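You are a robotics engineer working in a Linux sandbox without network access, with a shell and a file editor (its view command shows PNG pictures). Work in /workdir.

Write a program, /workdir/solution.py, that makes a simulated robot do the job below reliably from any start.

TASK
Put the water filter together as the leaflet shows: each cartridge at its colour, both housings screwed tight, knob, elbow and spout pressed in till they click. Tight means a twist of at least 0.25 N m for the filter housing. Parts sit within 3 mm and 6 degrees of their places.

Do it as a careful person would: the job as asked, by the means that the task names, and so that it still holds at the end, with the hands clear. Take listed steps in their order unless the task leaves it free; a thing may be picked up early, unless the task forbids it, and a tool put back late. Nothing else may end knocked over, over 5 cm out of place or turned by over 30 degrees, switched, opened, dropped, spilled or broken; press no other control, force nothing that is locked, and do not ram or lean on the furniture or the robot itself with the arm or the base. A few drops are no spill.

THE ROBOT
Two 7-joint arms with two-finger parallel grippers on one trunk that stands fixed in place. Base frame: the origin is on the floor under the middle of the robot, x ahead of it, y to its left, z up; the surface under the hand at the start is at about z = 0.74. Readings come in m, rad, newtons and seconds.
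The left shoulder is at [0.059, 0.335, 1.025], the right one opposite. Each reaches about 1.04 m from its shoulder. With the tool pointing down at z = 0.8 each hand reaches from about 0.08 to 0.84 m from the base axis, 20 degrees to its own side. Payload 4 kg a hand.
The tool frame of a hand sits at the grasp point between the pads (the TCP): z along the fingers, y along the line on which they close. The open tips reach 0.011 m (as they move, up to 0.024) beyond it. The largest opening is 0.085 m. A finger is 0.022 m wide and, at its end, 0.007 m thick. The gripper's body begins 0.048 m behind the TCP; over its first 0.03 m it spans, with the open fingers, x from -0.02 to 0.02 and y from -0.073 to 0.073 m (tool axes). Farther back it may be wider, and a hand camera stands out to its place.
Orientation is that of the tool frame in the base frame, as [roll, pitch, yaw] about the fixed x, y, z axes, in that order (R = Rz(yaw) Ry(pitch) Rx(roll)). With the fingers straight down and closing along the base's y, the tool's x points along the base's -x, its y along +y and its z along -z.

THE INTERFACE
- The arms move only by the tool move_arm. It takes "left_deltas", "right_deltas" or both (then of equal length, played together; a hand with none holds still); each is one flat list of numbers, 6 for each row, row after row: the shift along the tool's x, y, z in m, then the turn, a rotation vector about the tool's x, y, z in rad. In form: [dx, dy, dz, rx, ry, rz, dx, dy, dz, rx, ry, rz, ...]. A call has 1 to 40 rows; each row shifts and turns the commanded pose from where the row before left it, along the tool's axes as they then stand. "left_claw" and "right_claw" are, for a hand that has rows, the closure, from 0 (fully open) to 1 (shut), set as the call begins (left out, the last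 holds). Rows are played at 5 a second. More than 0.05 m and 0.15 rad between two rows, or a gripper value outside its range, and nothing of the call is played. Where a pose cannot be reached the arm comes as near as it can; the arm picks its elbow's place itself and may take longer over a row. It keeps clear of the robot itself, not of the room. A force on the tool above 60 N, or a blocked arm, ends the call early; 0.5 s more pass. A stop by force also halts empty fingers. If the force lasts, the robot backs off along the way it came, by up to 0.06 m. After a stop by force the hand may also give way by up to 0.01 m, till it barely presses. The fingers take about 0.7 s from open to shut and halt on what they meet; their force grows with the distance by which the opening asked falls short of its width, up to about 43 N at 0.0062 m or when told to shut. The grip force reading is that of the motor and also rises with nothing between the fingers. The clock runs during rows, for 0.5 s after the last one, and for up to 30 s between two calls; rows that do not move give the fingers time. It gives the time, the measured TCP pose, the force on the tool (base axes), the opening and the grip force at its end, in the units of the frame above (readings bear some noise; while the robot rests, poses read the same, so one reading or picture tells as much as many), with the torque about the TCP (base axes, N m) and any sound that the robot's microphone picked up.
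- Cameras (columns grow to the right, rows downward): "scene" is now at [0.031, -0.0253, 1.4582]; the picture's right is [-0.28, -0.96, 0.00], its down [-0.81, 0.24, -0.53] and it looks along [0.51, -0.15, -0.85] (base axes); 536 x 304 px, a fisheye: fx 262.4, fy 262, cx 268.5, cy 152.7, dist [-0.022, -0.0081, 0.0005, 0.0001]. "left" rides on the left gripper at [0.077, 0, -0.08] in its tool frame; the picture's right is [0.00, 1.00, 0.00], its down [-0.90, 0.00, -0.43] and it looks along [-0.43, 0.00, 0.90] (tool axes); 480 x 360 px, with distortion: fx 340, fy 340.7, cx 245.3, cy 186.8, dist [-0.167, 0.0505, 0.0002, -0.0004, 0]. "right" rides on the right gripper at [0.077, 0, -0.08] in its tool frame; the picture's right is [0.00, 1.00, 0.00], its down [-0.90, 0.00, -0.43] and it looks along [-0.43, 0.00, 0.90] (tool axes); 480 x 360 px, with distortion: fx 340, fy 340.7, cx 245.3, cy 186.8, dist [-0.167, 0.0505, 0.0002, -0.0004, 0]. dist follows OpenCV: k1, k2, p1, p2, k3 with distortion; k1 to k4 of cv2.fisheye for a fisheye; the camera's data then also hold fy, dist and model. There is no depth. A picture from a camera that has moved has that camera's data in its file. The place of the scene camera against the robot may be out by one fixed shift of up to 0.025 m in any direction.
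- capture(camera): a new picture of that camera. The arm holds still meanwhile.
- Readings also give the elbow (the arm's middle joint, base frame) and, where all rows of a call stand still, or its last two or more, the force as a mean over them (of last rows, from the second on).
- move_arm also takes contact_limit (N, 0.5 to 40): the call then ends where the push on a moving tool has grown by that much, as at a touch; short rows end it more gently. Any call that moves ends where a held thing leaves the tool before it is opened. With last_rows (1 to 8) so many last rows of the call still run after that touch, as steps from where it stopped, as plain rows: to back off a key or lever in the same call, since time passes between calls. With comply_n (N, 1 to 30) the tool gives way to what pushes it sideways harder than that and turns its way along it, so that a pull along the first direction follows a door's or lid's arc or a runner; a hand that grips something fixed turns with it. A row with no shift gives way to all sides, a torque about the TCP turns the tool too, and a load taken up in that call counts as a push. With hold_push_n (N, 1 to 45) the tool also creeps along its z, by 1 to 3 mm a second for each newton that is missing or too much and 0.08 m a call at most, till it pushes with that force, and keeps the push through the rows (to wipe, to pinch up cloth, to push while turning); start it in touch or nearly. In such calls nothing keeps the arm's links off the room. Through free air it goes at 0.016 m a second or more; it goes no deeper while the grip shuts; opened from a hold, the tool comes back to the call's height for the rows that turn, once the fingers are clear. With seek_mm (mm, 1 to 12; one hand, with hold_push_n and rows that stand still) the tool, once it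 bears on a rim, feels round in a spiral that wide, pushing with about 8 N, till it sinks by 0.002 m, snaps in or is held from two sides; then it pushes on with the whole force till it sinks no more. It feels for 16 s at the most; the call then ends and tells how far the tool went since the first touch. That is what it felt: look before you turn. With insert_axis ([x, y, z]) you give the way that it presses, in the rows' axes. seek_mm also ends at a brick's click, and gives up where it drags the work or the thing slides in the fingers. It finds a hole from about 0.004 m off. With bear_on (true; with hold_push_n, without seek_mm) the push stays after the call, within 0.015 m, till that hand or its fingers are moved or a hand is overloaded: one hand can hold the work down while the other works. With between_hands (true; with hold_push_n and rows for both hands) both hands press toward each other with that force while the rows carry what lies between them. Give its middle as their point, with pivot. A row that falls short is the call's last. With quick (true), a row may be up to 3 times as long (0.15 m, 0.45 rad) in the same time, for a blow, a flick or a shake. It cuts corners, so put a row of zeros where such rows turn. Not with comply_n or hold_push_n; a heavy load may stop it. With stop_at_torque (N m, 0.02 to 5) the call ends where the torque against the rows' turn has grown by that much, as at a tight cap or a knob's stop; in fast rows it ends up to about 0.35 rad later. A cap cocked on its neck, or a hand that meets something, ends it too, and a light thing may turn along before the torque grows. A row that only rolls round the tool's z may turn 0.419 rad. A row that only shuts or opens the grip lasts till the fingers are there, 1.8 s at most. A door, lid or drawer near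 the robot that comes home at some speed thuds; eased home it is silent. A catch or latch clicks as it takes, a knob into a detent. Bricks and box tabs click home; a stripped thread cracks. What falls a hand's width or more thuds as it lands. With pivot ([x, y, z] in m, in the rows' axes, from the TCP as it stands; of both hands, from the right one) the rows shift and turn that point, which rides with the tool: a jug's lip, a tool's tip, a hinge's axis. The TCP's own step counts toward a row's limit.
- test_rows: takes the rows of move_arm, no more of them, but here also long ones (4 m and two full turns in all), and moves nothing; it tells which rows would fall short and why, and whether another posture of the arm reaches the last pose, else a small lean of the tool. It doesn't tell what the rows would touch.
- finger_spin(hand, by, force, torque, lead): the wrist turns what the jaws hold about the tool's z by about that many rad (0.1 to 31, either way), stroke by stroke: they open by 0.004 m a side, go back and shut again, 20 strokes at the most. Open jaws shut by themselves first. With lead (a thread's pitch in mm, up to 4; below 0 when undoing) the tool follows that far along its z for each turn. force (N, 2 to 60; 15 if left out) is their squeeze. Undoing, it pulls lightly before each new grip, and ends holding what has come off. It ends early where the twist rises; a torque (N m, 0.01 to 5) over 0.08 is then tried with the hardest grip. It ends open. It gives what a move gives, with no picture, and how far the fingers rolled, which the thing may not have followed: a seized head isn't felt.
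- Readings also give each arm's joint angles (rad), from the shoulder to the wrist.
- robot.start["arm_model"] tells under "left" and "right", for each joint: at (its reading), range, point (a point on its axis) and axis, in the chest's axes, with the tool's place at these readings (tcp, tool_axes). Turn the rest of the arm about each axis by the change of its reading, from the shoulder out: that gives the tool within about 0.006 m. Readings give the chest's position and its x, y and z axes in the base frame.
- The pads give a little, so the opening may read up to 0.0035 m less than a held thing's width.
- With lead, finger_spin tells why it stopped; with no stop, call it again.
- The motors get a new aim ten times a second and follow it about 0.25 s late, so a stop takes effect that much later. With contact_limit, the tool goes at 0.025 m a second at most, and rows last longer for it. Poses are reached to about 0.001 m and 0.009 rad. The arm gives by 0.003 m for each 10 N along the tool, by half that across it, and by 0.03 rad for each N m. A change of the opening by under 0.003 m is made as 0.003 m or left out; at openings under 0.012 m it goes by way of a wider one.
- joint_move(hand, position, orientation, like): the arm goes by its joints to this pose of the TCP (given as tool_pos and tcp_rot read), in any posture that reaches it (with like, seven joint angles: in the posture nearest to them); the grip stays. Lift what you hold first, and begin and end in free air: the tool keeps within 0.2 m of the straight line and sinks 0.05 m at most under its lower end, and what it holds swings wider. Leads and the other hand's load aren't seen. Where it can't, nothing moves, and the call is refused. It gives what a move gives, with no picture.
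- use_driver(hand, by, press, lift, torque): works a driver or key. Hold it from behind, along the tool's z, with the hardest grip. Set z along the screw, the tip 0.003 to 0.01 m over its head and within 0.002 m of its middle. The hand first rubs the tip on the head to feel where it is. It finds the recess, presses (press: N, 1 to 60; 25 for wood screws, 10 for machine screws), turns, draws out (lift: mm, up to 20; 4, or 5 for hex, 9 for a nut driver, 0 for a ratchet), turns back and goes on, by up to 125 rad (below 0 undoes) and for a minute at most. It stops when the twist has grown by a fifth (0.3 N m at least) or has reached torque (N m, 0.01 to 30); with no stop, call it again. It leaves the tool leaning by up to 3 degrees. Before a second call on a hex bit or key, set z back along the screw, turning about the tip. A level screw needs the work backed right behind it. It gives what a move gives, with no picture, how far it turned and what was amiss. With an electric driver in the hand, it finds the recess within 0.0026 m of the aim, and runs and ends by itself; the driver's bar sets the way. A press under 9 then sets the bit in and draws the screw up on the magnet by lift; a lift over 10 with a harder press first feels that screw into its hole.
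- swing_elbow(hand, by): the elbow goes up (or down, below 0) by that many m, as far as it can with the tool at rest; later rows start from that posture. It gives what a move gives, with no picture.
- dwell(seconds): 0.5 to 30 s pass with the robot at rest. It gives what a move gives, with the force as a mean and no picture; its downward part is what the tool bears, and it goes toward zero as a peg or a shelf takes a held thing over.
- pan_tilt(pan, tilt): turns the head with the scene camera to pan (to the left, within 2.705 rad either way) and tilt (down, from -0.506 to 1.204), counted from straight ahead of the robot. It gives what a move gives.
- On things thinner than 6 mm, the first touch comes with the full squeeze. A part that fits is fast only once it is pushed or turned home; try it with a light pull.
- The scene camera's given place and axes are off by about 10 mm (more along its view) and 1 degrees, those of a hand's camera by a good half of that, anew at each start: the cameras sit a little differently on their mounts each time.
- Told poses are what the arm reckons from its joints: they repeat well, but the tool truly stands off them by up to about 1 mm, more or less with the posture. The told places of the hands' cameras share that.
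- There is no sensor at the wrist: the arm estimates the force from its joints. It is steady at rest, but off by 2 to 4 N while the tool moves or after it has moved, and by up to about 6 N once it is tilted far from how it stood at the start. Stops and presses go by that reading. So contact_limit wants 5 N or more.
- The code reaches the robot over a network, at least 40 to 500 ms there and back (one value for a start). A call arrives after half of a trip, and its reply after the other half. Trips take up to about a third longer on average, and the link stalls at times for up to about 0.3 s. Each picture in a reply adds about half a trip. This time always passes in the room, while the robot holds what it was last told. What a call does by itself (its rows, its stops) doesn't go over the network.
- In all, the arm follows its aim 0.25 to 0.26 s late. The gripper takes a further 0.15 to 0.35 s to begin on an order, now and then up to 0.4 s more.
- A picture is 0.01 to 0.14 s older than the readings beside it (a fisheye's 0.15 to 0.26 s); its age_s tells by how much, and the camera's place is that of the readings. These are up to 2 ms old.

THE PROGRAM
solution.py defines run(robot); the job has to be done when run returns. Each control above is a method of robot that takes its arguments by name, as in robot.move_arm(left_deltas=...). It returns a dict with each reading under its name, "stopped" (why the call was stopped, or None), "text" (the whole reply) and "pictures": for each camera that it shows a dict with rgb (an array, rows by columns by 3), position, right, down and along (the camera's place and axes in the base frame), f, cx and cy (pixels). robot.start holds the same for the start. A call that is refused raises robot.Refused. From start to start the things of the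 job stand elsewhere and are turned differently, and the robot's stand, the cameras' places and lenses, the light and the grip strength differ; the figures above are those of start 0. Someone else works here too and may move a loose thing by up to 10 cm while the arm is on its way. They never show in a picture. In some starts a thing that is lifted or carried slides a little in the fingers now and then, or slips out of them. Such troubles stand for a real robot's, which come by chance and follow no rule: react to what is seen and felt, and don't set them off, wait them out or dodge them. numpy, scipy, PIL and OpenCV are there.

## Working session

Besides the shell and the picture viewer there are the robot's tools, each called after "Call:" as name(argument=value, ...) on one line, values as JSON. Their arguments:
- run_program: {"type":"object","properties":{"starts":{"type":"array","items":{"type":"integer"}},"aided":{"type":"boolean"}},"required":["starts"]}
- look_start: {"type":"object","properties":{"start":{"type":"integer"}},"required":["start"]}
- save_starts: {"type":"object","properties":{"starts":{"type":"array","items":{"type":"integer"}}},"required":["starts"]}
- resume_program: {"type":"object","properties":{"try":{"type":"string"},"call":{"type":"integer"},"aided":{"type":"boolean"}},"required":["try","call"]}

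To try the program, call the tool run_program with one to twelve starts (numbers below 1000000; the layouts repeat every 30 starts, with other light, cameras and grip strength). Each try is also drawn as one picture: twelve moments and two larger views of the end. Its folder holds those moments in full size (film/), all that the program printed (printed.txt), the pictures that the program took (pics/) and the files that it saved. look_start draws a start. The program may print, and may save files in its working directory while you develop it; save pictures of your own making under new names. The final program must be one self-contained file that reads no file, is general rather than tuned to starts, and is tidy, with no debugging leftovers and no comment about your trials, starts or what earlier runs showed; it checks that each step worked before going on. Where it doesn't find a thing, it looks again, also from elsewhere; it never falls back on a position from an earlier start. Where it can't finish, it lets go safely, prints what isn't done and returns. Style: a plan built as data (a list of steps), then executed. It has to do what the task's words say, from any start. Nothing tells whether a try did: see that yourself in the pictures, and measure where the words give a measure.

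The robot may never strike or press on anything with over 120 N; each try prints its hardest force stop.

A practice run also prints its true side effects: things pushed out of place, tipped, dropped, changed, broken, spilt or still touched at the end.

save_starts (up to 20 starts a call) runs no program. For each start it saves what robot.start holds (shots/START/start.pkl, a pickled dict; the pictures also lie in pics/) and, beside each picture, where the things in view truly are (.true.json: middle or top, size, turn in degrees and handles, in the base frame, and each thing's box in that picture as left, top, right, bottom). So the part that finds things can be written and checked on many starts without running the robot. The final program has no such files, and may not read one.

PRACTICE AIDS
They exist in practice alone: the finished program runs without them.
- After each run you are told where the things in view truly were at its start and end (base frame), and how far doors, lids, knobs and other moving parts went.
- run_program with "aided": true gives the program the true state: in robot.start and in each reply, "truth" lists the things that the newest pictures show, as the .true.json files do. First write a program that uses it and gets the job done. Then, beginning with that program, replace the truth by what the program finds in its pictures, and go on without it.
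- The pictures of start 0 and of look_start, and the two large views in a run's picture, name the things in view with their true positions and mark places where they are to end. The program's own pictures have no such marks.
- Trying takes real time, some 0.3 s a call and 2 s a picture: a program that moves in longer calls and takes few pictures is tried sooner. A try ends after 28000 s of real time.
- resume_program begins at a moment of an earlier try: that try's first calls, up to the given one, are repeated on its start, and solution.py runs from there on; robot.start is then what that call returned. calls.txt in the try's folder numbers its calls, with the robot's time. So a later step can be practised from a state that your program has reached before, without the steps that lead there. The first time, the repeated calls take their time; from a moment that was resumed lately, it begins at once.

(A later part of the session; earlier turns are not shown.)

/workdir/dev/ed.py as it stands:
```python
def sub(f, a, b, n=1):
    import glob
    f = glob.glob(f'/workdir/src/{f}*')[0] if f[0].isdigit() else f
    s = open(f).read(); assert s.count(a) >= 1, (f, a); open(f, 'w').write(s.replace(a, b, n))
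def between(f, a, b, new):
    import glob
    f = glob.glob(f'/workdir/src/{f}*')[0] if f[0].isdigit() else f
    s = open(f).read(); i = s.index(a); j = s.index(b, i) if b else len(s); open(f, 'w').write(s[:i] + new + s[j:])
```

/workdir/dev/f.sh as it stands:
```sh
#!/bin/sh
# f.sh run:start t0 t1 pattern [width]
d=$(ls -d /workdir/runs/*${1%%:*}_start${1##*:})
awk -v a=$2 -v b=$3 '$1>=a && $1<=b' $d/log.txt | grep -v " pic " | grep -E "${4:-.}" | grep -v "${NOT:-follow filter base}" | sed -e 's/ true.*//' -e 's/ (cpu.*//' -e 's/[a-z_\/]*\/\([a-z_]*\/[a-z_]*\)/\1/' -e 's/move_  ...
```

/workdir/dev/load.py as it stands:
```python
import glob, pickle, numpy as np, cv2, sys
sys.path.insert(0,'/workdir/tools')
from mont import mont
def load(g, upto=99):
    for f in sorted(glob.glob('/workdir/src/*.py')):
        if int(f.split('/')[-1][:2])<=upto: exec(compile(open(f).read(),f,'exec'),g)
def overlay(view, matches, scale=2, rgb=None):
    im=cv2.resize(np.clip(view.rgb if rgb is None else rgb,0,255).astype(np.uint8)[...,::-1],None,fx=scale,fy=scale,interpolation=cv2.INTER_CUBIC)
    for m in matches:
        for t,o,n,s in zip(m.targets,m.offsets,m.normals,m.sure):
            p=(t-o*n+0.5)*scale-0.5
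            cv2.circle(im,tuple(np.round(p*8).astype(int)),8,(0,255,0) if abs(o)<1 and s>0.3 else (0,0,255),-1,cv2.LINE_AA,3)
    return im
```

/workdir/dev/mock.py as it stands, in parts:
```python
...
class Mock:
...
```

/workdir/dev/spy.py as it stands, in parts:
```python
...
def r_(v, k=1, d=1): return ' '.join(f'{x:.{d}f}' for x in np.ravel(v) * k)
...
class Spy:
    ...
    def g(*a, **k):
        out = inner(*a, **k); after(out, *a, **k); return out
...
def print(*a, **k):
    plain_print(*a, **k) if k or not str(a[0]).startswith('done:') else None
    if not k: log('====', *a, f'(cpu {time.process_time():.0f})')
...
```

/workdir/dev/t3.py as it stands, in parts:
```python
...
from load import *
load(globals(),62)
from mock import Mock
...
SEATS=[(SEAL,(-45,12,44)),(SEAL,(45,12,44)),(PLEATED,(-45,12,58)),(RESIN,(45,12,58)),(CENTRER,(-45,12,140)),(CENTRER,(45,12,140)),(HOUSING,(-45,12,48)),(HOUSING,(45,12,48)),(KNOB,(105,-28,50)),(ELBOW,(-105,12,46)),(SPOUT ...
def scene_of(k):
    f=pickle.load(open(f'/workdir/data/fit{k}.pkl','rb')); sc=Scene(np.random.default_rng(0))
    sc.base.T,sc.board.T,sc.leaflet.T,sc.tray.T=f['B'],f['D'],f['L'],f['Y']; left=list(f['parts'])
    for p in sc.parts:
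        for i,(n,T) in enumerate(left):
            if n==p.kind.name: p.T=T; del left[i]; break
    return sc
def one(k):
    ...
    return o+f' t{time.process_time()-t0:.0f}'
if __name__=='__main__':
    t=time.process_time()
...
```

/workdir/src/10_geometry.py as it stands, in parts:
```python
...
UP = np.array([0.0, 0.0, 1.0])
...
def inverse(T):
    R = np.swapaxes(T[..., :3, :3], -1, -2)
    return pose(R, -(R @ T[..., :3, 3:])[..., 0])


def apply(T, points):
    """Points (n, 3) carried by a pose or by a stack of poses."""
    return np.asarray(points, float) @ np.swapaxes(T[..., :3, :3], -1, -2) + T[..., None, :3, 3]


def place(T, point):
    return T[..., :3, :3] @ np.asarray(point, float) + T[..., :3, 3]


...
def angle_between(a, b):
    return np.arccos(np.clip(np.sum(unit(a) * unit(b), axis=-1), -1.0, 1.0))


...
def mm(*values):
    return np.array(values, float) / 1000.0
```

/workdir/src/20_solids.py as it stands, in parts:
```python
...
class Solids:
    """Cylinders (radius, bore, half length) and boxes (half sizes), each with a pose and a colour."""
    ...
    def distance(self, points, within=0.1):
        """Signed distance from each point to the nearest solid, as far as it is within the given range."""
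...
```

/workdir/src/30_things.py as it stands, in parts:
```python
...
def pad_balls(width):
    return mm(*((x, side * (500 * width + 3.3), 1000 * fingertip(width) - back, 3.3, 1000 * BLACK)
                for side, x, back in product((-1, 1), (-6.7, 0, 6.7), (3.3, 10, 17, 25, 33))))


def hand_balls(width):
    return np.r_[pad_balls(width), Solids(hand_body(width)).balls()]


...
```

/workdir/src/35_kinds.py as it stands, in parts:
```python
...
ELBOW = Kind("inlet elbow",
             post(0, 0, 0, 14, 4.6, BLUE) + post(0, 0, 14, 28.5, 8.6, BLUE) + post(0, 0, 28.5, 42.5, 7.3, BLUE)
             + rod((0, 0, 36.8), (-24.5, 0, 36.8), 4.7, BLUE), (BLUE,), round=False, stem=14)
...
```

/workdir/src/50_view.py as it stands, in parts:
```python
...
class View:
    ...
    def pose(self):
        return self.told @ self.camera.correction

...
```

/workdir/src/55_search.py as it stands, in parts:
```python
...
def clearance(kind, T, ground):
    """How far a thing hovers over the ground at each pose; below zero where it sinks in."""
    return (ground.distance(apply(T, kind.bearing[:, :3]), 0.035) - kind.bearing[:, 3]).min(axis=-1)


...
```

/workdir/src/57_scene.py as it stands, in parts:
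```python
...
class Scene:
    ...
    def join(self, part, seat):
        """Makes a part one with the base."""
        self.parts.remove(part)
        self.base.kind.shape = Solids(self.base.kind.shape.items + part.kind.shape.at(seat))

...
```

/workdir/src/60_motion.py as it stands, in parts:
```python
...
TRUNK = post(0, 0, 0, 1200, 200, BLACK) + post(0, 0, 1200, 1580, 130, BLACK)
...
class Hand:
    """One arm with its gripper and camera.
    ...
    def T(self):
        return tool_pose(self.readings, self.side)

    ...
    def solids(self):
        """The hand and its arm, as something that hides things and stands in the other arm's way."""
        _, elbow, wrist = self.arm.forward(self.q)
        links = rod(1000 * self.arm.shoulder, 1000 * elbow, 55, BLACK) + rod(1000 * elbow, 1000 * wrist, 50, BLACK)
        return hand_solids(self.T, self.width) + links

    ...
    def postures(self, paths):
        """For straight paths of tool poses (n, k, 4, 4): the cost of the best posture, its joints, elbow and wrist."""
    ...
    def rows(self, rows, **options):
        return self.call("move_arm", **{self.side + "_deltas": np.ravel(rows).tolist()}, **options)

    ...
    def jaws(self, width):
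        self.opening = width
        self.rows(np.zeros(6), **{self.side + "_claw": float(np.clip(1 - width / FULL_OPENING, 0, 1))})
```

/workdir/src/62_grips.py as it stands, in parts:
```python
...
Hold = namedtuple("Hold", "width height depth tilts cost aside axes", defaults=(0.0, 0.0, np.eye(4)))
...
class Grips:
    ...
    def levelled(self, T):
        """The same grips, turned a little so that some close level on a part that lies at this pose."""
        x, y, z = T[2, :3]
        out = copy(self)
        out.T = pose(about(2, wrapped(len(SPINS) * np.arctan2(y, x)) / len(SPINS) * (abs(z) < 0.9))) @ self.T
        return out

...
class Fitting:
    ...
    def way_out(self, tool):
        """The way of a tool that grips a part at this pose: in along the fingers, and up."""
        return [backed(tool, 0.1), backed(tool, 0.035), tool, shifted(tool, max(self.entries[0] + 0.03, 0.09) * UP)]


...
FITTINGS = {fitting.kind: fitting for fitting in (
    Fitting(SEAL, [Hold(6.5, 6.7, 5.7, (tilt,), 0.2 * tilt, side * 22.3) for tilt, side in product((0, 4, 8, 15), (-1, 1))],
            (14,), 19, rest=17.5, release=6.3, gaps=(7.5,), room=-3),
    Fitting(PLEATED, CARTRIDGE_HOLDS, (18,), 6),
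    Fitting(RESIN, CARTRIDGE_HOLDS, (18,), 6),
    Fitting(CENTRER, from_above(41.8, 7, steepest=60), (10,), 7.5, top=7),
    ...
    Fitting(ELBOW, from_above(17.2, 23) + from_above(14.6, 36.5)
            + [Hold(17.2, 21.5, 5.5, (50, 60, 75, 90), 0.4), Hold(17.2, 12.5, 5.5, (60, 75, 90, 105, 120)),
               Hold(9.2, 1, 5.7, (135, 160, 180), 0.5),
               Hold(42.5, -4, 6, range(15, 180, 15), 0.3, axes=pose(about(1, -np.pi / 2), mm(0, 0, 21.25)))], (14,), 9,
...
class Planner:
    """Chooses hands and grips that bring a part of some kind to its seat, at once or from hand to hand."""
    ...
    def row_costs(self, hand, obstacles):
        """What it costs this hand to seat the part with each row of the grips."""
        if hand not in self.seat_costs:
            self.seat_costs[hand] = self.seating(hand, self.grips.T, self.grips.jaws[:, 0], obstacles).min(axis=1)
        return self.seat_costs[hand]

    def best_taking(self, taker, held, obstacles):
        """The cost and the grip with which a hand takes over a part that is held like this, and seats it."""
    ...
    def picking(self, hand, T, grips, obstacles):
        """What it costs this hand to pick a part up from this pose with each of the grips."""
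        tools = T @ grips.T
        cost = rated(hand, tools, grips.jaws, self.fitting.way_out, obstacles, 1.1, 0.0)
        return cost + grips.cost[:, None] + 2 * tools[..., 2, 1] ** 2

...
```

```bash
cd /workdir; grep -n -A4 "Fitting(ELBOW" runs/018_start126/solution.py; dev/f.sh 018:126 1180 1275 . 150 | head -50; echo; dev/f.sh 018:128 1615 1745 . 150 | head -56
```

```text
1404:    Fitting(ELBOW, from_above(17.2, 23) + from_above(14.6, 36.5)
1405-            + [Hold(17.2, 12.5, 5.5, (60, 75, 90, 105, 120)), Hold(9.2, 1, 5.7, (135, 160, 180), 0.5),
1406-               Hold(9.4, 18, 3.5, (60, 75, 90, 105), 0.8, axes=pose(about(1, -np.pi / 2), mm(0, 0, 36.8))),
1407-               Hold(42.5, -4, 6, range(15, 180, 15), 0.3, axes=pose(about(1, -np.pi / 2), mm(0, 0, 21.25)))], (14,), 9,
1408-            push=26, top=42.5),
1196.1 # 537 swing/swing R joint | p -377.8 -9.1 303.4 | F 1.1 -0.4 -1.2 | w 51.7 g0 
1198.8 # 538 swing/swing R joint | p -588.4 198.7 390.1 | F 1.6 -0.3 -3.2 | w 51.7 g0 
1200.1 # 539 take/jaws L 1 left_claw=0.22 | p 127.5 -28.5 151.5 | F -0.3 0.2 0.3 | w 66.4 g0 
1202.6 # 540 travel/swing L joint | p 227.9 -31.2 313.4 | F 0.3 -1.1 -0.9 | w 66.4 g0 
1206.7 # 541 travel/swing L joint | p 179.5 -78.6 136.3 | F 0.6 -0.1 -0.2 | w 66.4 g0 
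1206.7 inlet elbow locate [139] share 0.88 n 63 moved -1.3 1.3 0.1 4.2deg ERR 0.0 -0.4 -1.0 tilt 87.5/91 yaw 0.9
1210.5 # 543 feel L 13 c8 | p 174.5 -77.6 71.5 | F -0.7 0.2 0.0 | w 66.4 g0 
1210.5 inlet elbow locate [139, 140] share 0.86 n 143 moved 0.0 -0.0 0.5 3.6deg ERR 0.0 -0.4 -0.6 tilt 89.6/91 yaw 0.3
1213.0 # 545 feel L 7 c8 | p 170.2 -78.9 36.4 | F -0.7 -0.4 1.1 | w 66.4 g0 
1215.1 # 546 close_in/shut L 1 left_claw=1 | p 170.4 -78.7 36.3 | F -0.3 0.0 0.8 | w 44.0 g49 
1216.6 # 547 feel L 4 c12 | p 170.7 -79.2 51.8 | F 0.2 0.3 -1.9 | w 44.0 g48 
1217.8 # 548 slide L 3 | p 171.6 -77.6 126.8 | F -0.1 0.3 -1.3 | w 44.0 g49 
1223.2 # 549 travel/swing L joint | p -31.0 153.9 489.2 | F 2.3 1.3 -1.6 | w 44.0 g48 
1225.9 # 550 travel/swing L joint | p -60.2 189.6 275.4 | F 1.6 0.7 -1.0 | w 44.0 g49 
1227.1 # 551 hand_over/jaws R 1 right_claw=0.61 | p -588.6 198.8 390.1 | F 2.1 0.6 -4.9 | w 33.7 g0 
1231.0 # 552 travel/swing R joint | p -184.3 188.1 329.7 | F 4.0 -0.1 -2.8 | w 33.2 g0 
1231.0 inlet elbow mg [141, 142] share 0.74 n 110 moved -0.9 -0.2 -0.3 3.0deg ERR -1.0 -1.8 -0.8 tilt 52.8/53 yaw -0.3
1234.9 # 555 feel R 12 c8 | p -134.6 198.8 297.6 | F 2.6 0.5 -2.7 | w 33.2 g0 
1234.9 inlet elbow mg [143, 144] share 0.71 n 120 moved -0.1 -0.5 -0.1 0.3deg ERR -1.1 -2.2 -0.8 tilt 53.0/53 yaw -0.6
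1237.7 # 558 feel R 6 c8 | p -110.0 200.0 280.6 | F 0.6 1.7 -1.9 | w 33.2 g0 
1239.1 # 559 close_in/shut R 1 right_claw=1 | p -109.7 200.4 281.1 | F 0.2 2.0 -1.2 | w 11.2 g49 
1240.6 # 560 let_go/jaws L 1 left_claw=0.38 | p -59.8 189.1 276.0 | F 1.5 0.2 -0.6 | w 52.4 g0 
1241.8 # 561 slide L 3 | p -14.5 200.3 335.4 | F 1.3 0.5 -1.9 | w 52.4 g0 
1244.9 # 562 travel/swing L joint | p 368.8 263.3 389.6 | F 0.2 -0.5 -0.6 | w 52.4 g0 
1250.7 # 563 travel/swing R joint | p -134.0 12.0 158.3 | F 1.3 -1.6 -3.6 | w 11.2 g49 
1254.8 # 564 travel/swing L joint | p 17.9 -49.5 181.3 | F 0.9 0.4 -2.7 | w 52.4 g0 
1254.8 inlet elbow mg [145, 146] share 0.83 n 63 moved 0.9 1.7 -0.7 5.9deg ERR 0.4 -0.3 0.1 tilt 5.7/0 yaw -1.2
1260.9 # 567 feel R 8 c8 | p -139.1 14.3 120.6 | F 1.6 0.7 -2.0 | w 11.2 g49 
1260.9 inlet elbow mg [147, 148] share 0.67 n 57 moved 0.5 0.2 0.1 1.6deg ERR -0.0 0.3 -0.0 tilt 0.9/5 yaw -2.3
1265.4 # 570 feel R 1 c8 | p -137.7 13.9 119.1 | F 1.2 1.4 -3.0 | w 11.2 g49 
1265.4 inlet elbow mg [149, 150] share 0.73 n 57 moved 0.1 -0.6 0.3 1.2deg ERR -0.2 0.2 0.0 tilt 0.5/5 yaw -1.4
1270.6 # 573 feel R 5 c8 | p -137.9 14.3 112.4 | F 0.9 -0.3 -3.5 | w 10.8 g49 STOP 4
1273.6 # 574 lower/seek R 6 hold_push_n=9 seek_mm=3.50 | p -140.6 12.4 108.7 | F -0.8 0.1 -2.6 | w 0.0 g34 STOP 6
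1273.6 ==== elbow clicked into the blue port: the inlet elbow slipped out of the fingers
1275.0 # 575 recover/jaws R 1 right_claw=0.61 | p -140.2 12.0 108.9 | F -1.0 0.2 -2.6 | w 32.8 g0 

1632.5 # 704 travel/swing L joint | p -516.6 -313.7 390.4 | F -1.7 -0.5 1.2 | w 60.8 g0 
1634.0 # 705 take/jaws R 1 right_claw=0.52 | p 109.3 -27.4 153.2 | F 2.2 -1.6 0.6 | w 41.6 g0 
1640.6 # 706 travel/swing R joint | p 183.8 -109.6 229.5 | F 3.1 -0.2 -0.8 | w 41.6 g0 
1642.2 # 707 travel/swing R joint | p 205.8 -99.9 135.4 | F 2.2 -0.8 -0.3 | w 41.6 g0 
1642.2 inlet elbow locate [218] share 0.88 n 67 moved 0.8 -0.9 0.6 1.5deg ERR -0.2 -0.0 1.8 tilt 91.3/91 yaw -0.0
1646.3 # 709 feel R 13 c8 | p 200.0 -80.4 74.8 | F 2.6 -1.0 0.3 | w 41.6 g0 
1646.3 inlet elbow locate [218, 219] share 0.81 n 153 moved -0.2 -0.1 -0.6 4.9deg ERR -0.4 -0.1 1.1 tilt 96.1/91 yaw -0.6
1649.6 # 711 feel R 8 c8 | p 196.2 -73.9 40.2 | F 2.3 -1.7 -0.5 | w 41.6 g0 
1651.2 # 712 close_in/shut R 1 right_claw=1 | p 196.3 -73.9 40.7 | F 2.9 -1.5 -0.8 | w 17.5 g57 
1652.6 # 713 feel R 3 c12 | p 196.3 -73.7 55.8 | F 1.5 -0.6 -1.3 | w 17.5 g57 
1654.1 # 714 slide R 3 | p 196.6 -73.6 130.3 | F 2.4 -2.8 -1.0 | w 17.5 g57 
1660.3 # 715 travel/swing R joint | p 83.6 -245.0 193.2 | F 0.4 -3.3 -1.7 | w 17.5 g57 
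1661.9 # 716 hand_over/jaws L 1 left_claw=0.61 | p -516.4 -313.6 390.2 | F 0.4 0.2 0.4 | w 34.0 g0 
1669.1 # 717 travel/swing L joint | p -38.0 -238.7 256.3 | F -0.3 3.0 1.1 | w 33.5 g0 
1669.1 inlet elbow mg [220, 221] share 0.70 n 105 moved -0.3 1.3 -1.5 4.7deg ERR 0.3 0.4 0.4 tilt 32.9/32 yaw -2.4
1673.9 # 720 feel L 13 c8 | p 11.2 -234.0 223.1 | F 0.5 1.5 2.2 | w 34.0 g0 
1673.9 inlet elbow mg [222, 223] share 0.65 n 106 moved -0.3 0.1 0.1 1.6deg ERR -1.0 0.5 0.5 tilt 31.9/32 yaw -1.2
1677.5 # 723 feel L 7 c8 | p 35.7 -235.1 205.0 | F -1.9 1.6 2.8 | w 34.0 g0 
1679.4 # 724 close_in/shut L 1 left_claw=1 | p 35.3 -235.0 205.2 | F -1.7 2.7 2.1 | w 11.1 g57 
1680.9 # 725 let_go/jaws R 1 right_claw=0.68 | p 83.7 -245.0 193.3 | F 1.1 -0.6 -2.2 | w 27.3 g0 
1682.4 # 726 slide R 3 | p 126.6 -229.3 252.8 | F -0.3 -0.9 -2.6 | w 27.3 g0 
1685.3 # 727 travel/swing R joint | p 443.2 -308.4 390.1 | F 1.5 0.1 -2.0 | w 27.3 g0 
1688.7 # 728 travel/swing L joint | p -3.3 -228.4 474.6 | F -1.3 1.2 1.2 | w 11.1 g57 
1694.6 # 729 travel/swing L joint | p -134.0 6.9 156.5 | F -1.3 -0.7 1.7 | w 11.1 g57 
1702.2 # 730 swing/swing R joint | p 447.7 -140.2 329.8 | F 2.6 -0.8 -0.1 | w 27.3 g0 
1709.2 # 731 swing/swing R joint | p -4.7 -109.2 240.6 | F 1.6 -1.7 -0.5 | w 27.3 g0 
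1711.1 # 732 travel/swing R joint | p -63.8 -71.6 127.2 | F 0.2 -0.9 -0.5 | w 27.3 g0 
1711.1 inlet elbow mg [224, 225] share 0.54 n 57 moved 1.1 0.7 -0.2 6.8deg ERR 0.5 -0.4 0.5 tilt 0.5/1 yaw 5.3
1717.1 # 735 feel L 8 c8 | p -133.0 8.0 120.0 | F -1.7 0.3 0.2 | w 11.1 g56 
1717.1 inlet elbow mg [226, 227] share 0.73 n 65 moved -0.2 -0.4 -0.5 7.0deg ERR 1.5 -1.2 -0.3 tilt 4.7/1 yaw 0.9
1721.9 # 738 feel L 1 c8 | p -131.2 3.9 122.6 | F -1.7 0.1 2.8 | w 11.1 g56 
1721.9 inlet elbow mg [228, 229] share 0.76 n 72 moved -0.4 -0.3 -0.2 4.5deg ERR 0.1 -1.1 -0.9 tilt 3.9/4 yaw 3.3
1726.3 # 741 feel L 1 c8 | p -133.5 7.2 122.3 | F -1.0 0.7 1.4 | w 11.1 g57 
1726.3 inlet elbow mg [230, 231] share 0.70 n 63 moved -0.4 -0.2 0.2 4.5deg ERR -0.4 -1.4 -0.0 tilt 1.4/1 yaw 7.1
1730.6 # 744 feel L 1 c8 | p -134.8 10.4 120.9 | F 0.3 -0.6 1.8 | w 11.1 g57 
1730.6 inlet elbow mg [232, 233] share 0.82 n 66 moved -0.8 0.2 1.1 7.8deg ERR -0.9 -0.9 1.3 tilt 8.0/1 yaw 7.2
1735.4 # 747 feel L 2 c8 | p -137.3 13.9 118.0 | F -0.1 1.1 0.8 | w 11.1 g57 
1737.0 # 748 feel L 5 c8 | p -137.9 14.5 113.5 | F -1.9 1.8 2.9 | w 11.1 g57 STOP 4
1743.1 # 749 lower/seek L 6 hold_push_n=9 seek_mm=3.50 | p -142.3 15.7 109.5 | F -1.1 1.9 1.4 | w 0.0 g45 STOP 6
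1743.1 ==== elbow clicked into the blue port: the inlet elbow slipped out of the fingers
1744.9 # 750 recover/jaws L 1 left_claw=0.61 | p -143.3 16.1 109.8 | F -2.6 -0.8 -0.2 | w 32.7 g0 
```

```bash
cd /workdir; export OMP_NUM_THREADS=1 OPENBLAS_NUM_THREADS=1; cat > dev/t5.py <<'E'
from t3 import *
def two(k):
    sc=scene_of(k); m=Mock(globals(),k); rd=dict(m.start); H=[Hand(m,s,rd) for s in('left','right')]
    for K,xyz in SEATS[:9]:
        ps=[p for p in sc.parts if p.kind is K and p.T is not None]
        if ps: sc.join(ps[0],pose(p=mm(*xyz)))
    p=[p for p in sc.parts if p.kind is ELBOW][0]; ob=Solids(TRUNK+sc.solids(p))
    pl=Planner(H,FITTINGS[ELBOW],sc.base.T@pose(p=mm(-105,12,46))); G=pl.grips; g=G.levelled(p.T)
    def d(G,r): T=G.T[r,0]; return f"w{G.jaws[r,0]*1000:.0f}/{G.jaws[r,1]*1000:.0f} z{np.round(T[:3,2],1)} y{np.round(T[:3,1],1)}"
    o=f"{k} up-in-part {np.round(p.T[2,:3],2)} at {np.round(place(inverse(sc.base.T),p.middle)*1000)}\n"
    for h in H:
        c=pl.picking(h,p.T,g,ob)[:,0]; rs=[r for r in np.argsort(c) if np.isfinite(c[r])]
        from collections import Counter
        o+=f"  {h.side} picks {dict(Counter(round(g.jaws[r,0]*1000) for r in rs))}"
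        s=pl.row_costs(h,ob); ss=[r for r in np.argsort(s) if np.isfinite(s[r])]
        o+=f" seats {dict(Counter((round(G.jaws[r,0]*1000),round(np.degrees(angle_between(G.T[r,0,:3,2],-UP)))) for r in ss))}\n"
        t=H[1-H.index(h)]
        for r in [r for r in rs if g.jaws[r,0]<.02][:2]: o+=f"     {d(g,r)} {c[r]:.1f} taking {pl.best_taking(t,g.one(r,0),ob)[0]:.1f}\n"
    return o
if __name__=='__main__':
    for o in Pool(2).imap(two,list(map(int,sys.argv[1:]))): print(o,end='',flush=True)
E
cd dev; python3 t5.py 3 6 7 9 13 15
```

```text
3 up-in-part [ 0.71  0.7  -0.06] at [ 220. -152.   16.]
  left picks {17: 2, 42: 4} seats {}
     w17/41 z[-0.7 -0.7  0.3] y[-0.7  0.7 -0. ] 0.4 taking 2.3
     w17/27 z[-0.7 -0.7  0.3] y[-0.7  0.7 -0. ] 0.7 taking 2.3
  right picks {} seats {(15, 0): 12, (15, 10): 16, (15, 20): 12, (15, 30): 12, (15, 40): 12, (17, 20): 12, (17, 10): 12, (17, 30): 12, (17, 0): 20, (17, 40): 12, (17, 50): 4, (17, 60): 4}
6 up-in-part [0.29 0.96 0.08] at [169. -82.  20.]
  left picks {42: 8} seats {(15, 0): 12, (17, 0): 20, (15, 10): 8, (17, 10): 8}
  right picks {} seats {(15, 10): 16, (15, 0): 12, (15, 20): 12, (15, 30): 12, (15, 40): 12, (17, 20): 12, (17, 10): 12, (17, 30): 12, (17, 0): 20, (17, 40): 12, (17, 50): 4, (17, 60): 4}
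7 up-in-part [0.16 0.99 0.04] at [ 181. -131.   20.]
  left picks {} seats {(15, 0): 12, (17, 0): 20, (15, 10): 4}
  right picks {} seats {(15, 0): 12, (15, 10): 16, (15, 20): 12, (15, 30): 12, (15, 40): 12, (17, 20): 12, (17, 10): 12, (17, 30): 12, (17, 0): 20, (17, 40): 12, (17, 50): 4, (17, 60): 4}
9 up-in-part [ 0.03  1.   -0.07] at [220. -87.  20.]
  left picks {42: 4} seats {(15, 10): 4}
  right picks {} seats {(15, 0): 12, (15, 10): 16, (15, 20): 12, (15, 30): 12, (15, 40): 12, (17, 20): 12, (17, 10): 12, (17, 30): 12, (17, 0): 20, (17, 40): 12, (17, 50): 4, (17, 60): 4}
13 up-in-part [ 0.18  0.98 -0.05] at [ 175. -187.    8.]
  left picks {} seats {}
  right picks {} seats {(15, 0): 12, (15, 10): 16, (15, 20): 12, (15, 30): 12, (15, 40): 12, (17, 20): 12, (17, 10): 12, (17, 30): 12, (17, 0): 20, (17, 40): 12, (17, 50): 4, (17, 60): 4}
15 up-in-part [0.22 0.97 0.09] at [ 222. -193.    8.]
  left picks {17: 4} seats {(15, 10): 4}
     w17/41 z[-0.2 -0.8 -0.5] y[ 1.  -0.2  0. ] 0.6 taking inf
     w17/27 z[-0.2 -0.8 -0.5] y[ 1.  -0.2  0. ] 1.1 taking inf
  right picks {} seats {(15, 0): 12, (15, 10): 16, (15, 20): 12, (15, 30): 12, (15, 40): 12, (17, 20): 12, (17, 10): 12, (17, 30): 12, (17, 0): 20, (17, 40): 12, (17, 50): 4, (17, 60): 4}
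```

```bash
cd /workdir; dev/f.sh 018:125 1345 1520 "feel|push|shut|HEARD|seek" 130 | head -50; grep -n -A32 "^def fingertip" src/40_arm.py src/30_things.py src/20_solids.py | cut -d- -f3- | head -70
```

```text
1359.9 # 524 feel L 13 c8 | p 166.5 -69.9 74.8 | F -0.7 -1.3 1.4 | w 26.8 g0 
1363.2 # 526 feel L 7 c8 | p 168.6 -72.4 40.6 | F -0.2 -2.0 1.8 | w 26.8 g0 
1364.9 # 527 close_in/shut L 1 left_claw=1 | p 168.6 -72.3 40.5 | F -0.3 -1.7 1.8 | w 18.0 g45 
1366.6 # 528 feel L 4 c12 | p 168.3 -72.3 55.5 | F -0.8 0.6 -0.8 | w 18.0 g45 
1392.8 # 538 feel R 13 c8 | p -78.9 169.9 247.7 | F 1.8 -1.5 -0.2 | w 38.8 g0 
1396.8 # 541 feel R 7 c8 | p -62.0 180.1 223.6 | F 1.2 -1.7 0.2 | w 38.8 g0 
1398.5 # 542 close_in/shut R 1 right_claw=1 | p -61.9 180.1 223.9 | F 1.8 -0.6 0.4 | w 14.4 g45 
1426.0 # 551 feel R 8 c8 | p -102.0 10.2 122.2 | F 1.9 -0.1 0.0 | w 14.4 g45 
1431.5 # 554 feel R 1 c8 | p -102.4 11.2 120.6 | F 2.0 -0.4 -1.9 | w 14.4 g45 
1437.0 # 557 feel R 1 c8 | p -102.4 11.4 120.5 | F 2.1 0.3 -1.7 | w 14.4 g46 
1442.6 # 560 feel R 1 c8 | p -100.7 12.6 120.4 | F 2.2 1.0 -1.1 | w 14.4 g45 
1448.3 # 563 feel R 1 c8 | p -101.7 12.8 121.2 | F 0.8 -0.3 -0.6 | w 14.4 g46 
1450.3 # 564 feel R 5 c8 | p -101.7 11.4 103.9 | F -1.0 -0.8 6.1 | w 14.4 g45 
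1451.4 # 565 insert/push R 1 | p -101.7 11.3 103.9 | F -1.6 -1.0 7.7 | w 14.4 g45 
1452.5 # 566 insert/push R 1 | p -101.7 11.2 103.8 | F -2.3 -1.3 10.3 | w 14.4 g45 
1453.6 # 567 insert/push R 1 | p -101.7 11.1 103.8 | F -3.0 -1.5 11.7 | w 14.4 g45 
1454.8 # 568 insert/push R 1 | p -101.7 10.9 103.7 | F -4.1 -1.8 16.0 | w 14.4 g44 
1455.9 # 569 insert/push R 1 | p -101.7 10.9 103.7 | F -3.4 -1.7 16.5 | w 14.4 g44 
1457.0 # 570 insert/push R 1 | p -101.7 10.9 103.7 | F -3.8 -1.5 19.1 | w 14.4 g45 
1458.1 # 571 insert/push R 1 | p -101.6 10.9 103.7 | F -3.6 -1.3 20.4 | w 14.4 g45 
1459.2 # 572 insert/push R 1 | p -101.5 10.9 103.7 | F -2.3 -2.8 23.2 | w 14.4 g45 
1460.4 # 573 insert/push R 1 | p -101.5 10.9 103.7 | F -2.9 -2.8 24.5 | w 14.4 g45 
1461.5 # 574 insert/push R 1 | p -101.5 10.7 103.5 | F -2.7 -2.6 26.6 | w 14.4 g45 
1462.6 # 575 insert/push R 1 | p -101.5 10.6 103.5 | F -3.0 -2.3 29.3 | w 14.4 g45 
1463.7 # 576 insert/push R 1 | p -101.5 10.4 103.4 | F -3.9 -2.8 29.9 | w 14.4 g45 
1464.9 # 577 insert/push R 1 | p -101.6 10.3 103.6 | F -2.7 -1.6 32.7 | w 14.4 g45 
1466.0 # 578 insert/push R 1 | p -101.6 9.9 104.0 | F -0.2 -0.9 6.6 | w 14.4 g45 
1490.5 # 588 feel R 14 c8 | p -105.1 11.3 117.7 | F 1.0 -0.1 1.4 | w 0.0 g35 STOP 14
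1491.6 # 589 click_in/push R 1 | p -105.0 11.4 117.6 | F 1.6 -0.9 2.6 | w 0.0 g35 
1492.7 # 590 click_in/push R 1 | p -104.9 11.6 117.6 | F 2.0 -1.1 4.4 | w 0.0 g35 
1493.8 # 591 click_in/push R 1 | p -105.0 11.2 117.5 | F 0.7 -1.4 6.2 | w 0.0 g35 
1495.0 # 592 click_in/push R 1 | p -105.0 11.0 117.4 | F -0.9 -2.1 8.5 | w 0.0 g35 
1496.1 # 593 click_in/push R 1 | p -105.1 11.2 117.4 | F 0.1 -1.8 9.3 | w 0.0 g35 
1497.2 # 594 click_in/push R 1 | p -105.1 11.2 117.3 | F -0.6 -2.0 12.8 | w 0.0 g35 
1498.3 # 595 click_in/push R 1 | p -105.1 11.1 117.3 | F -1.1 -2.1 14.6 | w 0.0 g35 
1499.4 # 596 click_in/push R 1 | p -105.0 10.8 117.2 | F -2.2 -2.7 16.2 | w 0.0 g35 
1500.6 # 597 click_in/push R 1 | p -105.1 10.8 117.2 | F -2.3 -2.6 18.7 | w 0.0 g35 
1501.7 # 598 click_in/push R 1 | p -105.1 10.9 117.2 | F -1.8 -2.7 20.9 | w 0.0 g35 
1502.8 # 599 click_in/push R 1 | p -105.2 11.1 117.2 | F -1.5 -1.2 22.4 | w 0.0 g35 
1503.9 # 600 click_in/push R 1 | p -105.2 11.0 117.2 | F -1.8 -1.4 24.5 | w 0.0 g35 
1505.1 # 601 click_in/push R 1 | p -105.2 10.8 117.3 | F -2.3 -0.9 25.5 | w 0.0 g34 
1506.2 # 602 click_in/push R 1 | p -105.1 10.9 117.3 | F -1.7 -1.8 30.1 | w 0.0 g35 
1507.4 # 603 click_in/push R 1 | p -105.1 11.0 117.3 | F -0.5 -1.0 30.1 | w 0.0 g35 
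1508.5 # 604 click_in/push R 1 | p -105.1 10.8 117.2 | F -0.7 -1.6 32.7 | w 0.0 g35 
1509.7 # 605 click_in/push R 1 | p -105.1 10.6 117.2 | F -1.5 -1.7 34.7 | w 0.0 g35 
1510.8 # 606 click_in/push R 1 | p -105.1 11.3 116.2 | F -3.1 -1.9 37.0 | w 0.0 g34 HEARD snap
1511.9 # 607 click_in/push R 1 | p -105.1 12.2 116.3 | F 1.5 -0.8 1.7 | w 0.0 g36 
src/30_things.py:7:def fingertip(width):
    """How far the tips reach beyond the TCP at this opening."""
    return np.sqrt(0.0575 ** 2 - (width / 2 - 0.0057) ** 2) - 0.0328


def pads(width):
    inner, tip, out = 500 * width, 1000 * fingertip(width), []
    for side in (-1, 1):
        a, b = side * inner, side * (inner + 6.5)
        out += block((-11, a, tip - 37.4), (11, b, tip - 5.7), BLACK)
        out += block((-5.3, a, tip - 11.4), (5.3, b, tip), BLACK)
        out += [item for x in (-5.3, 5.3) for item in rod((x, a, tip - 5.7), (x, b, tip - 5.7), 5.7, BLACK)]
    return out


def hand_body(width):
    """All of the hand behind its pads: the fingers' links, the palm, the cameras and the wrist."""
    inner, tip = 500 * width, 1000 * fingertip(width)
    swing = 0.8 * (1 - width / FULL_OPENING)
    knuckle = 30.6 + 31.7 * np.cos(swing - 0.12), -83.5 + 31.7 * np.sin(swing - 0.12)
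    out = []
    for side in (-1, 1):
        out += block((-7.5, side * (inner + 3), tip - 42), (7.5, side * (inner + 13), tip - 6), BLACK, 0)
        out += rod((0, side * (inner + 8), tip - 41), (0, side * (inner + 31), tip - 52), 9, BLACK, edges=0)
        out += rod((0, side * (inner + 24), tip - 44), (0, side * knuckle[0], knuckle[1] - 8), 9, BLACK, edges=0)
        for x in (-13, 13):
            out += rod((x, side * (inner + 7.5), tip - 38), (x, side * 13.2, -77.5), 7, BLACK, edges=0)
    out += block((-20, -42, -105), (20, 42, -62), BLACK, 0) + post(0, 0, -190, -78, 42, BLACK, edges=0)
    out += post(0, 0, -355, -125, 48, BLACK, edges=0) + block((30, -48, -172), (82, 48, -140), BLACK, 0)
    out += block((-55, -20, -130), (-33, 20, -92), BLACK, 0) + rod((35, 0, -125), (78, 0, -102), 9, BLACK, edges=0)
    return out + block((-14, -21, -34), (14, 21, -3), BLACK, 0, pose(about(1, -0.445), mm(*HAND_CAMERA)))
```

```bash
cd /workdir/dev; export OMP_NUM_THREADS=1 OPENBLAS_NUM_THREADS=1; cat > /tmp/x.py <<'E'
from ed import *
sub('62',"""            + [Hold(17.2, 21.5, 5.5, (50, 60, 75, 90), 0.4), Hold(17.2, 12.5, 5.5, (60, 75, 90, 105, 120)),
               Hold(9.2, 1, 5.7, (135, 160, 180), 0.5),""","""            + [Hold(17.2, 21.5, 5.5, (50, 60), 0.4), Hold(17.2, 11, 5.5, (80, 90, 100, 110, 120)),
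               Hold(17.2, 10, 3.5, (80, 90, 100, 110, 120), 0.3), Hold(9.2, 1, 5.7, (135, 160, 180), 0.5),""")
E
python3 - < /tmp/x.py; ONLY=inlet timeout 560 python3 t3.py 2>&1 | tail -31
```

```text
sealing ring (14, 24); pleated cartridge (66, 24); resin cartridge (66, 24); centring ring (26, 24); filter housing (54, 24); valve knob (40, 24); inlet elbow (1900, 1); swan neck spout (608, 1); 1.503307181
 0 | NONE inle any 0.9 right w42 [ 0.13  0.1  -0.99] t19
 1 | l> 15/0 4.4 w17 t4
 2 | l> 47/60 4.9 w42 t9
 3 | l> 17/0 2.8 w17 t3
 4 | r 41/40 1.3 w15 t1
 5 | l> 0/0 5.0 w17 t2
 6 | NONE inle any 1.1 left w42 [-0.03 -0.01 -1.  ] t15
 7 | NONE inle any 1.1 left w42 [ 0.24 -0.02 -0.97] t5
 8 | r> 10/40 3.8 w17 t5
 9 | l> 14/20 5.6 w17 t8
10 | NONE inle any 1.6 left w42 [-0.06 -0.04 -1.  ] t9
11 | NONE inle any 1.0 left w42 [ 0.02 -0.26 -0.97] t9
12 | NONE inle any 1.3 left w42 [ 0.34 -0.43 -0.83] t4
13 | NONE inle any 2.1 right w17 [ 0.45  0.49 -0.74] t6
14 | r 41/40 1.6 w15 t1
15 | NONE inle any 0.8 left w17 [ 0.35  0.06 -0.94] t3
16 | l> 15/0 3.8 w17 t5
17 | l> 17/10 4.0 w17 t4
18 | NONE inle any 1.5 left w42 [ 0.32 -0.22 -0.92] t4
19 | l> 15/0 4.3 w17 t3
20 | NONE inle any 1.5 left w42 [ 0.05  0.01 -1.  ] t6
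21 | l 17/10 4.2 w15 t11
22 |  --    t0
23 | r> 14/20 2.9 w17 t2
24 | NONE inle any 3.3 right w17 [-0.04  0.51 -0.86] t9
25 | l> 15/0 5.5 w17 t2
26 | r 40/40 1.5 w15 t1
27 | NONE inle any 1.3 right w42 [ 0.21  0.01 -0.98] t9
28 | r> 7/0 3.1 w17 t8
29 | NONE inle any 1.2 left w42 [ 0.03  0.05 -1.  ] t10
```

```bash
cd /workdir; grep -n -A5 "Fitting(ELBOW" src/62_grips.py
```

```text
117:    Fitting(ELBOW, from_above(17.2, 23) + from_above(14.6, 36.5)
118-            + [Hold(17.2, 21.5, 5.5, (50, 60), 0.4), Hold(17.2, 11, 5.5, (80, 90, 100, 110, 120)),
119-               Hold(17.2, 10, 3.5, (80, 90, 100, 110, 120), 0.3), Hold(9.2, 1, 5.7, (135, 160, 180), 0.5),
120-               Hold(42.5, -4, 6, range(15, 180, 15), 0.3, axes=pose(about(1, -np.pi / 2), mm(0, 0, 21.25)))], (14,), 9,
121-            top=42.5),
122-    Fitting(SPOUT, [Hold(7.8, 40, 7, (20, 30, 40, 50, 60, 75)), Hold(7.8, 65, 3.5, (60, 90, 120), 0.8),
```

```bash
cd /workdir/dev; export OMP_NUM_THREADS=1 OPENBLAS_NUM_THREADS=1; cat > t6.py <<'E'
from t3 import *
def two(k):
    sc=scene_of(k); m=Mock(globals(),k); rd=dict(m.start); H=[Hand(m,s,rd) for s in('left','right')]
    for K,xyz in SEATS[:9]:
        ps=[p for p in sc.parts if p.kind is K and p.T is not None]
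        if ps: sc.join(ps[0],pose(p=mm(*xyz)))
    p=[p for p in sc.parts if p.kind is ELBOW][0]; ob=Solids(TRUNK+sc.solids(p))
    pl=Planner(H,FITTINGS[ELBOW],sc.base.T@pose(p=mm(-105,12,46))); G=pl.grips; g=G.levelled(p.T)
    tools=p.T@g.T[:,0]; sel=np.flatnonzero((np.abs(g.jaws[:,0]-.0172)<1e-4)&(tools[:,2,2]<-.75)&(np.abs(tools[:,2,1])<.3))
    o=f"{k} up-in-part {np.round(p.T[2,:3],2)} at {np.round(place(inverse(sc.base.T),p.middle)*1000)} n {len(sel)} clear {clearance(ELBOW,p.T,ob)*1000:.1f}\n"
    B=inverse(sc.base.T); rows=[]
    for r in sel:
        balls=np.r_[pad_balls(g.jaws[r,0]),hand_balls(g.jaws[r,1])]; P=apply(tools[r],balls[:,:3]); d=ob.distance(P,.1)-balls[:,3]
        reach=[np.isfinite(h.postures(np.array([pl.fitting.way_out(tools[r])]))[0][0]) for h in H]
        rows.append((d.min(),f"   room {d.min()*1000:.1f} at {np.round(place(B,P[d.argmin()])*1000)} r{balls[d.argmin(),3]*1000:.0f} reach {np.int8(reach)} z {np.round(tools[r,:3,2],2)} ylevel {tools[r,2,1]:.2f} open {g.jaws[r,1]*1000:.0f} take {pl.best_taking(H[1],g.one(r,0),ob)[0]:.1f}\n"))
    return o+''.join(s for _,s in sorted(rows)[::-1][:3])
if __name__=='__main__':
    for o in Pool(2).imap(two,list(map(int,sys.argv[1:]))): print(o,end='',flush=True)
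E
sed -i 's/load(globals(),62)/load(globals(),62)/' t3.py; python3 t6.py 0 6 7 10 11 12 13 15 18 20 27 29
```

```text
0 up-in-part [0.22 0.98 0.01] at [179. -90.  19.] n 120 clear 0.8
   room -1.6 at [ 180. -100.   26.] r3 reach [0 1] z [-0.2  -0.17 -0.97] ylevel 0.26 open 27 take inf
   room -1.6 at [ 180. -100.   26.] r3 reach [0 1] z [-0.2  -0.17 -0.97] ylevel -0.26 open 27 take inf
   room -1.7 at [ 179. -100.   26.] r3 reach [1 1] z [-0.09 -0.3  -0.95] ylevel 0.26 open 27 take inf
6 up-in-part [0.29 0.96 0.08] at [169. -82.  20.] n 120 clear 1.6
   room -3.1 at [ 181. -102.   25.] r3 reach [1 0] z [ 0.26  0.08 -0.96] ylevel 0.26 open 41 take 2.4
   room -3.1 at [ 181. -102.   25.] r3 reach [1 0] z [ 0.26  0.08 -0.96] ylevel -0.26 open 41 take 2.4
   room -3.5 at [ 180. -102.   23.] r3 reach [1 0] z [ 0.26  0.08 -0.96] ylevel 0.26 open 41 take 2.5
7 up-in-part [0.16 0.99 0.04] at [ 181. -131.   20.] n 120 clear 1.6
   room -6.1 at [ 193. -126.   25.] r3 reach [0 0] z [-0.27  0.1  -0.96] ylevel 0.26 open 41 take 2.5
   room -6.1 at [ 193. -126.   25.] r3 reach [0 0] z [-0.27  0.1  -0.96] ylevel 0.26 open 27 take 2.5
   room -6.1 at [ 193. -126.   25.] r3 reach [0 0] z [-0.27  0.1  -0.96] ylevel -0.26 open 41 take 2.5
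10 up-in-part [ 0.2   0.98 -0.02] at [194. -83.  20.] n 120 clear 1.4
   room -0.1 at [182. -97.  29.] r5 reach [0 0] z [ 0.    0.32 -0.95] ylevel 0.00 open 27 take 1.9
   room -0.1 at [182. -97.  29.] r5 reach [0 0] z [ 0.    0.32 -0.95] ylevel -0.00 open 27 take 1.9
   room -0.2 at [181. -97.  28.] r5 reach [0 1] z [ 0.    0.48 -0.88] ylevel 0.00 open 27 take 1.8
11 up-in-part [0.2  0.98 0.02] at [ 160. -117.   20.] n 120 clear 1.4
   room 2.0 at [ 138. -133.   17.] r3 reach [0 0] z [-0.06  0.25 -0.97] ylevel 0.26 open 27 take 2.1
   room 2.0 at [ 138. -133.   17.] r3 reach [0 0] z [-0.06  0.25 -0.97] ylevel -0.26 open 27 take 2.1
   room 1.1 at [ 136. -120.   16.] r3 reach [0 0] z [ 0.12  0.27 -0.95] ylevel 0.26 open 27 take 2.5
12 up-in-part [0.04 0.91 0.42] at [ 216. -169.   12.] n 72 clear 1.5
   room -0.0 at [ 222. -162.   13.] r3 reach [0 0] z [-0.4  -0.41 -0.82] ylevel 0.00 open 27 take 2.0
   room -0.0 at [ 222. -162.   13.] r3 reach [0 0] z [-0.4  -0.41 -0.82] ylevel -0.00 open 27 take 2.0
   room -0.3 at [ 206. -194.    4.] r3 reach [0 0] z [-0.35  0.   -0.94] ylevel 0.23 open 27 take 2.5
13 up-in-part [ 0.18  0.98 -0.05] at [ 175. -187.    8.] n 120 clear 0.2
   room 1.5 at [ 163. -197.    5.] r3 reach [0 0] z [-0.19  0.18 -0.96] ylevel 0.26 open 41 take 2.1
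   room 1.5 at [ 163. -197.    5.] r3 reach [0 0] z [-0.19  0.18 -0.96] ylevel -0.26 open 41 take 2.1
   room 1.0 at [ 155. -186.    4.] r3 reach [0 0] z [-0.05  0.28 -0.96] ylevel 0.26 open 41 take 2.0
15 up-in-part [0.22 0.97 0.09] at [ 222. -193.    8.] n 120 clear 1.7
   room 4.7 at [ 227. -206.    8.] r3 reach [0 0] z [-0.09 -0.   -1.  ] ylevel 0.00 open 41 take 2.1
   room 4.7 at [ 227. -206.    8.] r3 reach [0 0] z [-0.09 -0.   -1.  ] ylevel 0.00 open 27 take 2.1
   room 4.7 at [ 203. -207.    8.] r3 reach [0 0] z [-0.09 -0.   -1.  ] ylevel 0.00 open 41 take 2.1
18 up-in-part [-0.49  0.87  0.02] at [ 211. -178.   12.] n 118 clear -0.2
   room 2.9 at [ 225. -178.    6.] r3 reach [0 0] z [-0.07 -0.17 -0.98] ylevel 0.00 open 27 take 2.0
   room 2.9 at [ 216. -200.    6.] r3 reach [0 0] z [-0.07 -0.17 -0.98] ylevel -0.00 open 27 take 2.0
   room 2.4 at [ 220. -166.   16.] r5 reach [0 0] z [-0.01 -0.01 -1.  ] ylevel 0.00 open 27 take 2.1
20 up-in-part [0.24 0.97 0.03] at [221. -89.  19.] n 120 clear 1.0
   room -1.7 at [ 204. -106.   29.] r3 reach [0 0] z [-0.24 -0.52 -0.82] ylevel 0.26 open 27 take 1.8
   room -1.7 at [ 204. -106.   29.] r3 reach [0 0] z [-0.24 -0.52 -0.82] ylevel -0.26 open 27 take 1.8
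   room -2.3 at [ 202. -114.   29.] r3 reach [1 0] z [ 0.15 -0.21 -0.97] ylevel -0.26 open 41 take 2.1
27 up-in-part [-0.99  0.14  0.  ] at [ 199. -177.   15.] n 124 clear -1.6
   room -0.9 at [ 206. -204.    3.] r3 reach [1 1] z [ 0.25 -0.05 -0.97] ylevel 0.26 open 41 take inf
   room -0.9 at [ 206. -204.    3.] r3 reach [1 0] z [ 0.25 -0.05 -0.97] ylevel -0.26 open 41 take inf
   room -1.4 at [ 201. -162.   12.] r3 reach [1 1] z [ 0.25 -0.05 -0.97] ylevel 0.26 open 27 take inf
29 up-in-part [0.2  0.98 0.05] at [224. -93.  20.] n 120 clear 2.0
   room -0.5 at [238. -97.  14.] r3 reach [0 0] z [-0.14 -0.44 -0.89] ylevel 0.26 open 27 take 1.9
   room -0.5 at [238. -97.  14.] r3 reach [0 0] z [-0.14 -0.44 -0.89] ylevel -0.26 open 27 take 1.9
   room -0.8 at [ 206. -108.   27.] r3 reach [1 0] z [-0.01 -0.34 -0.94] ylevel 0.26 open 27 take 2.0
```

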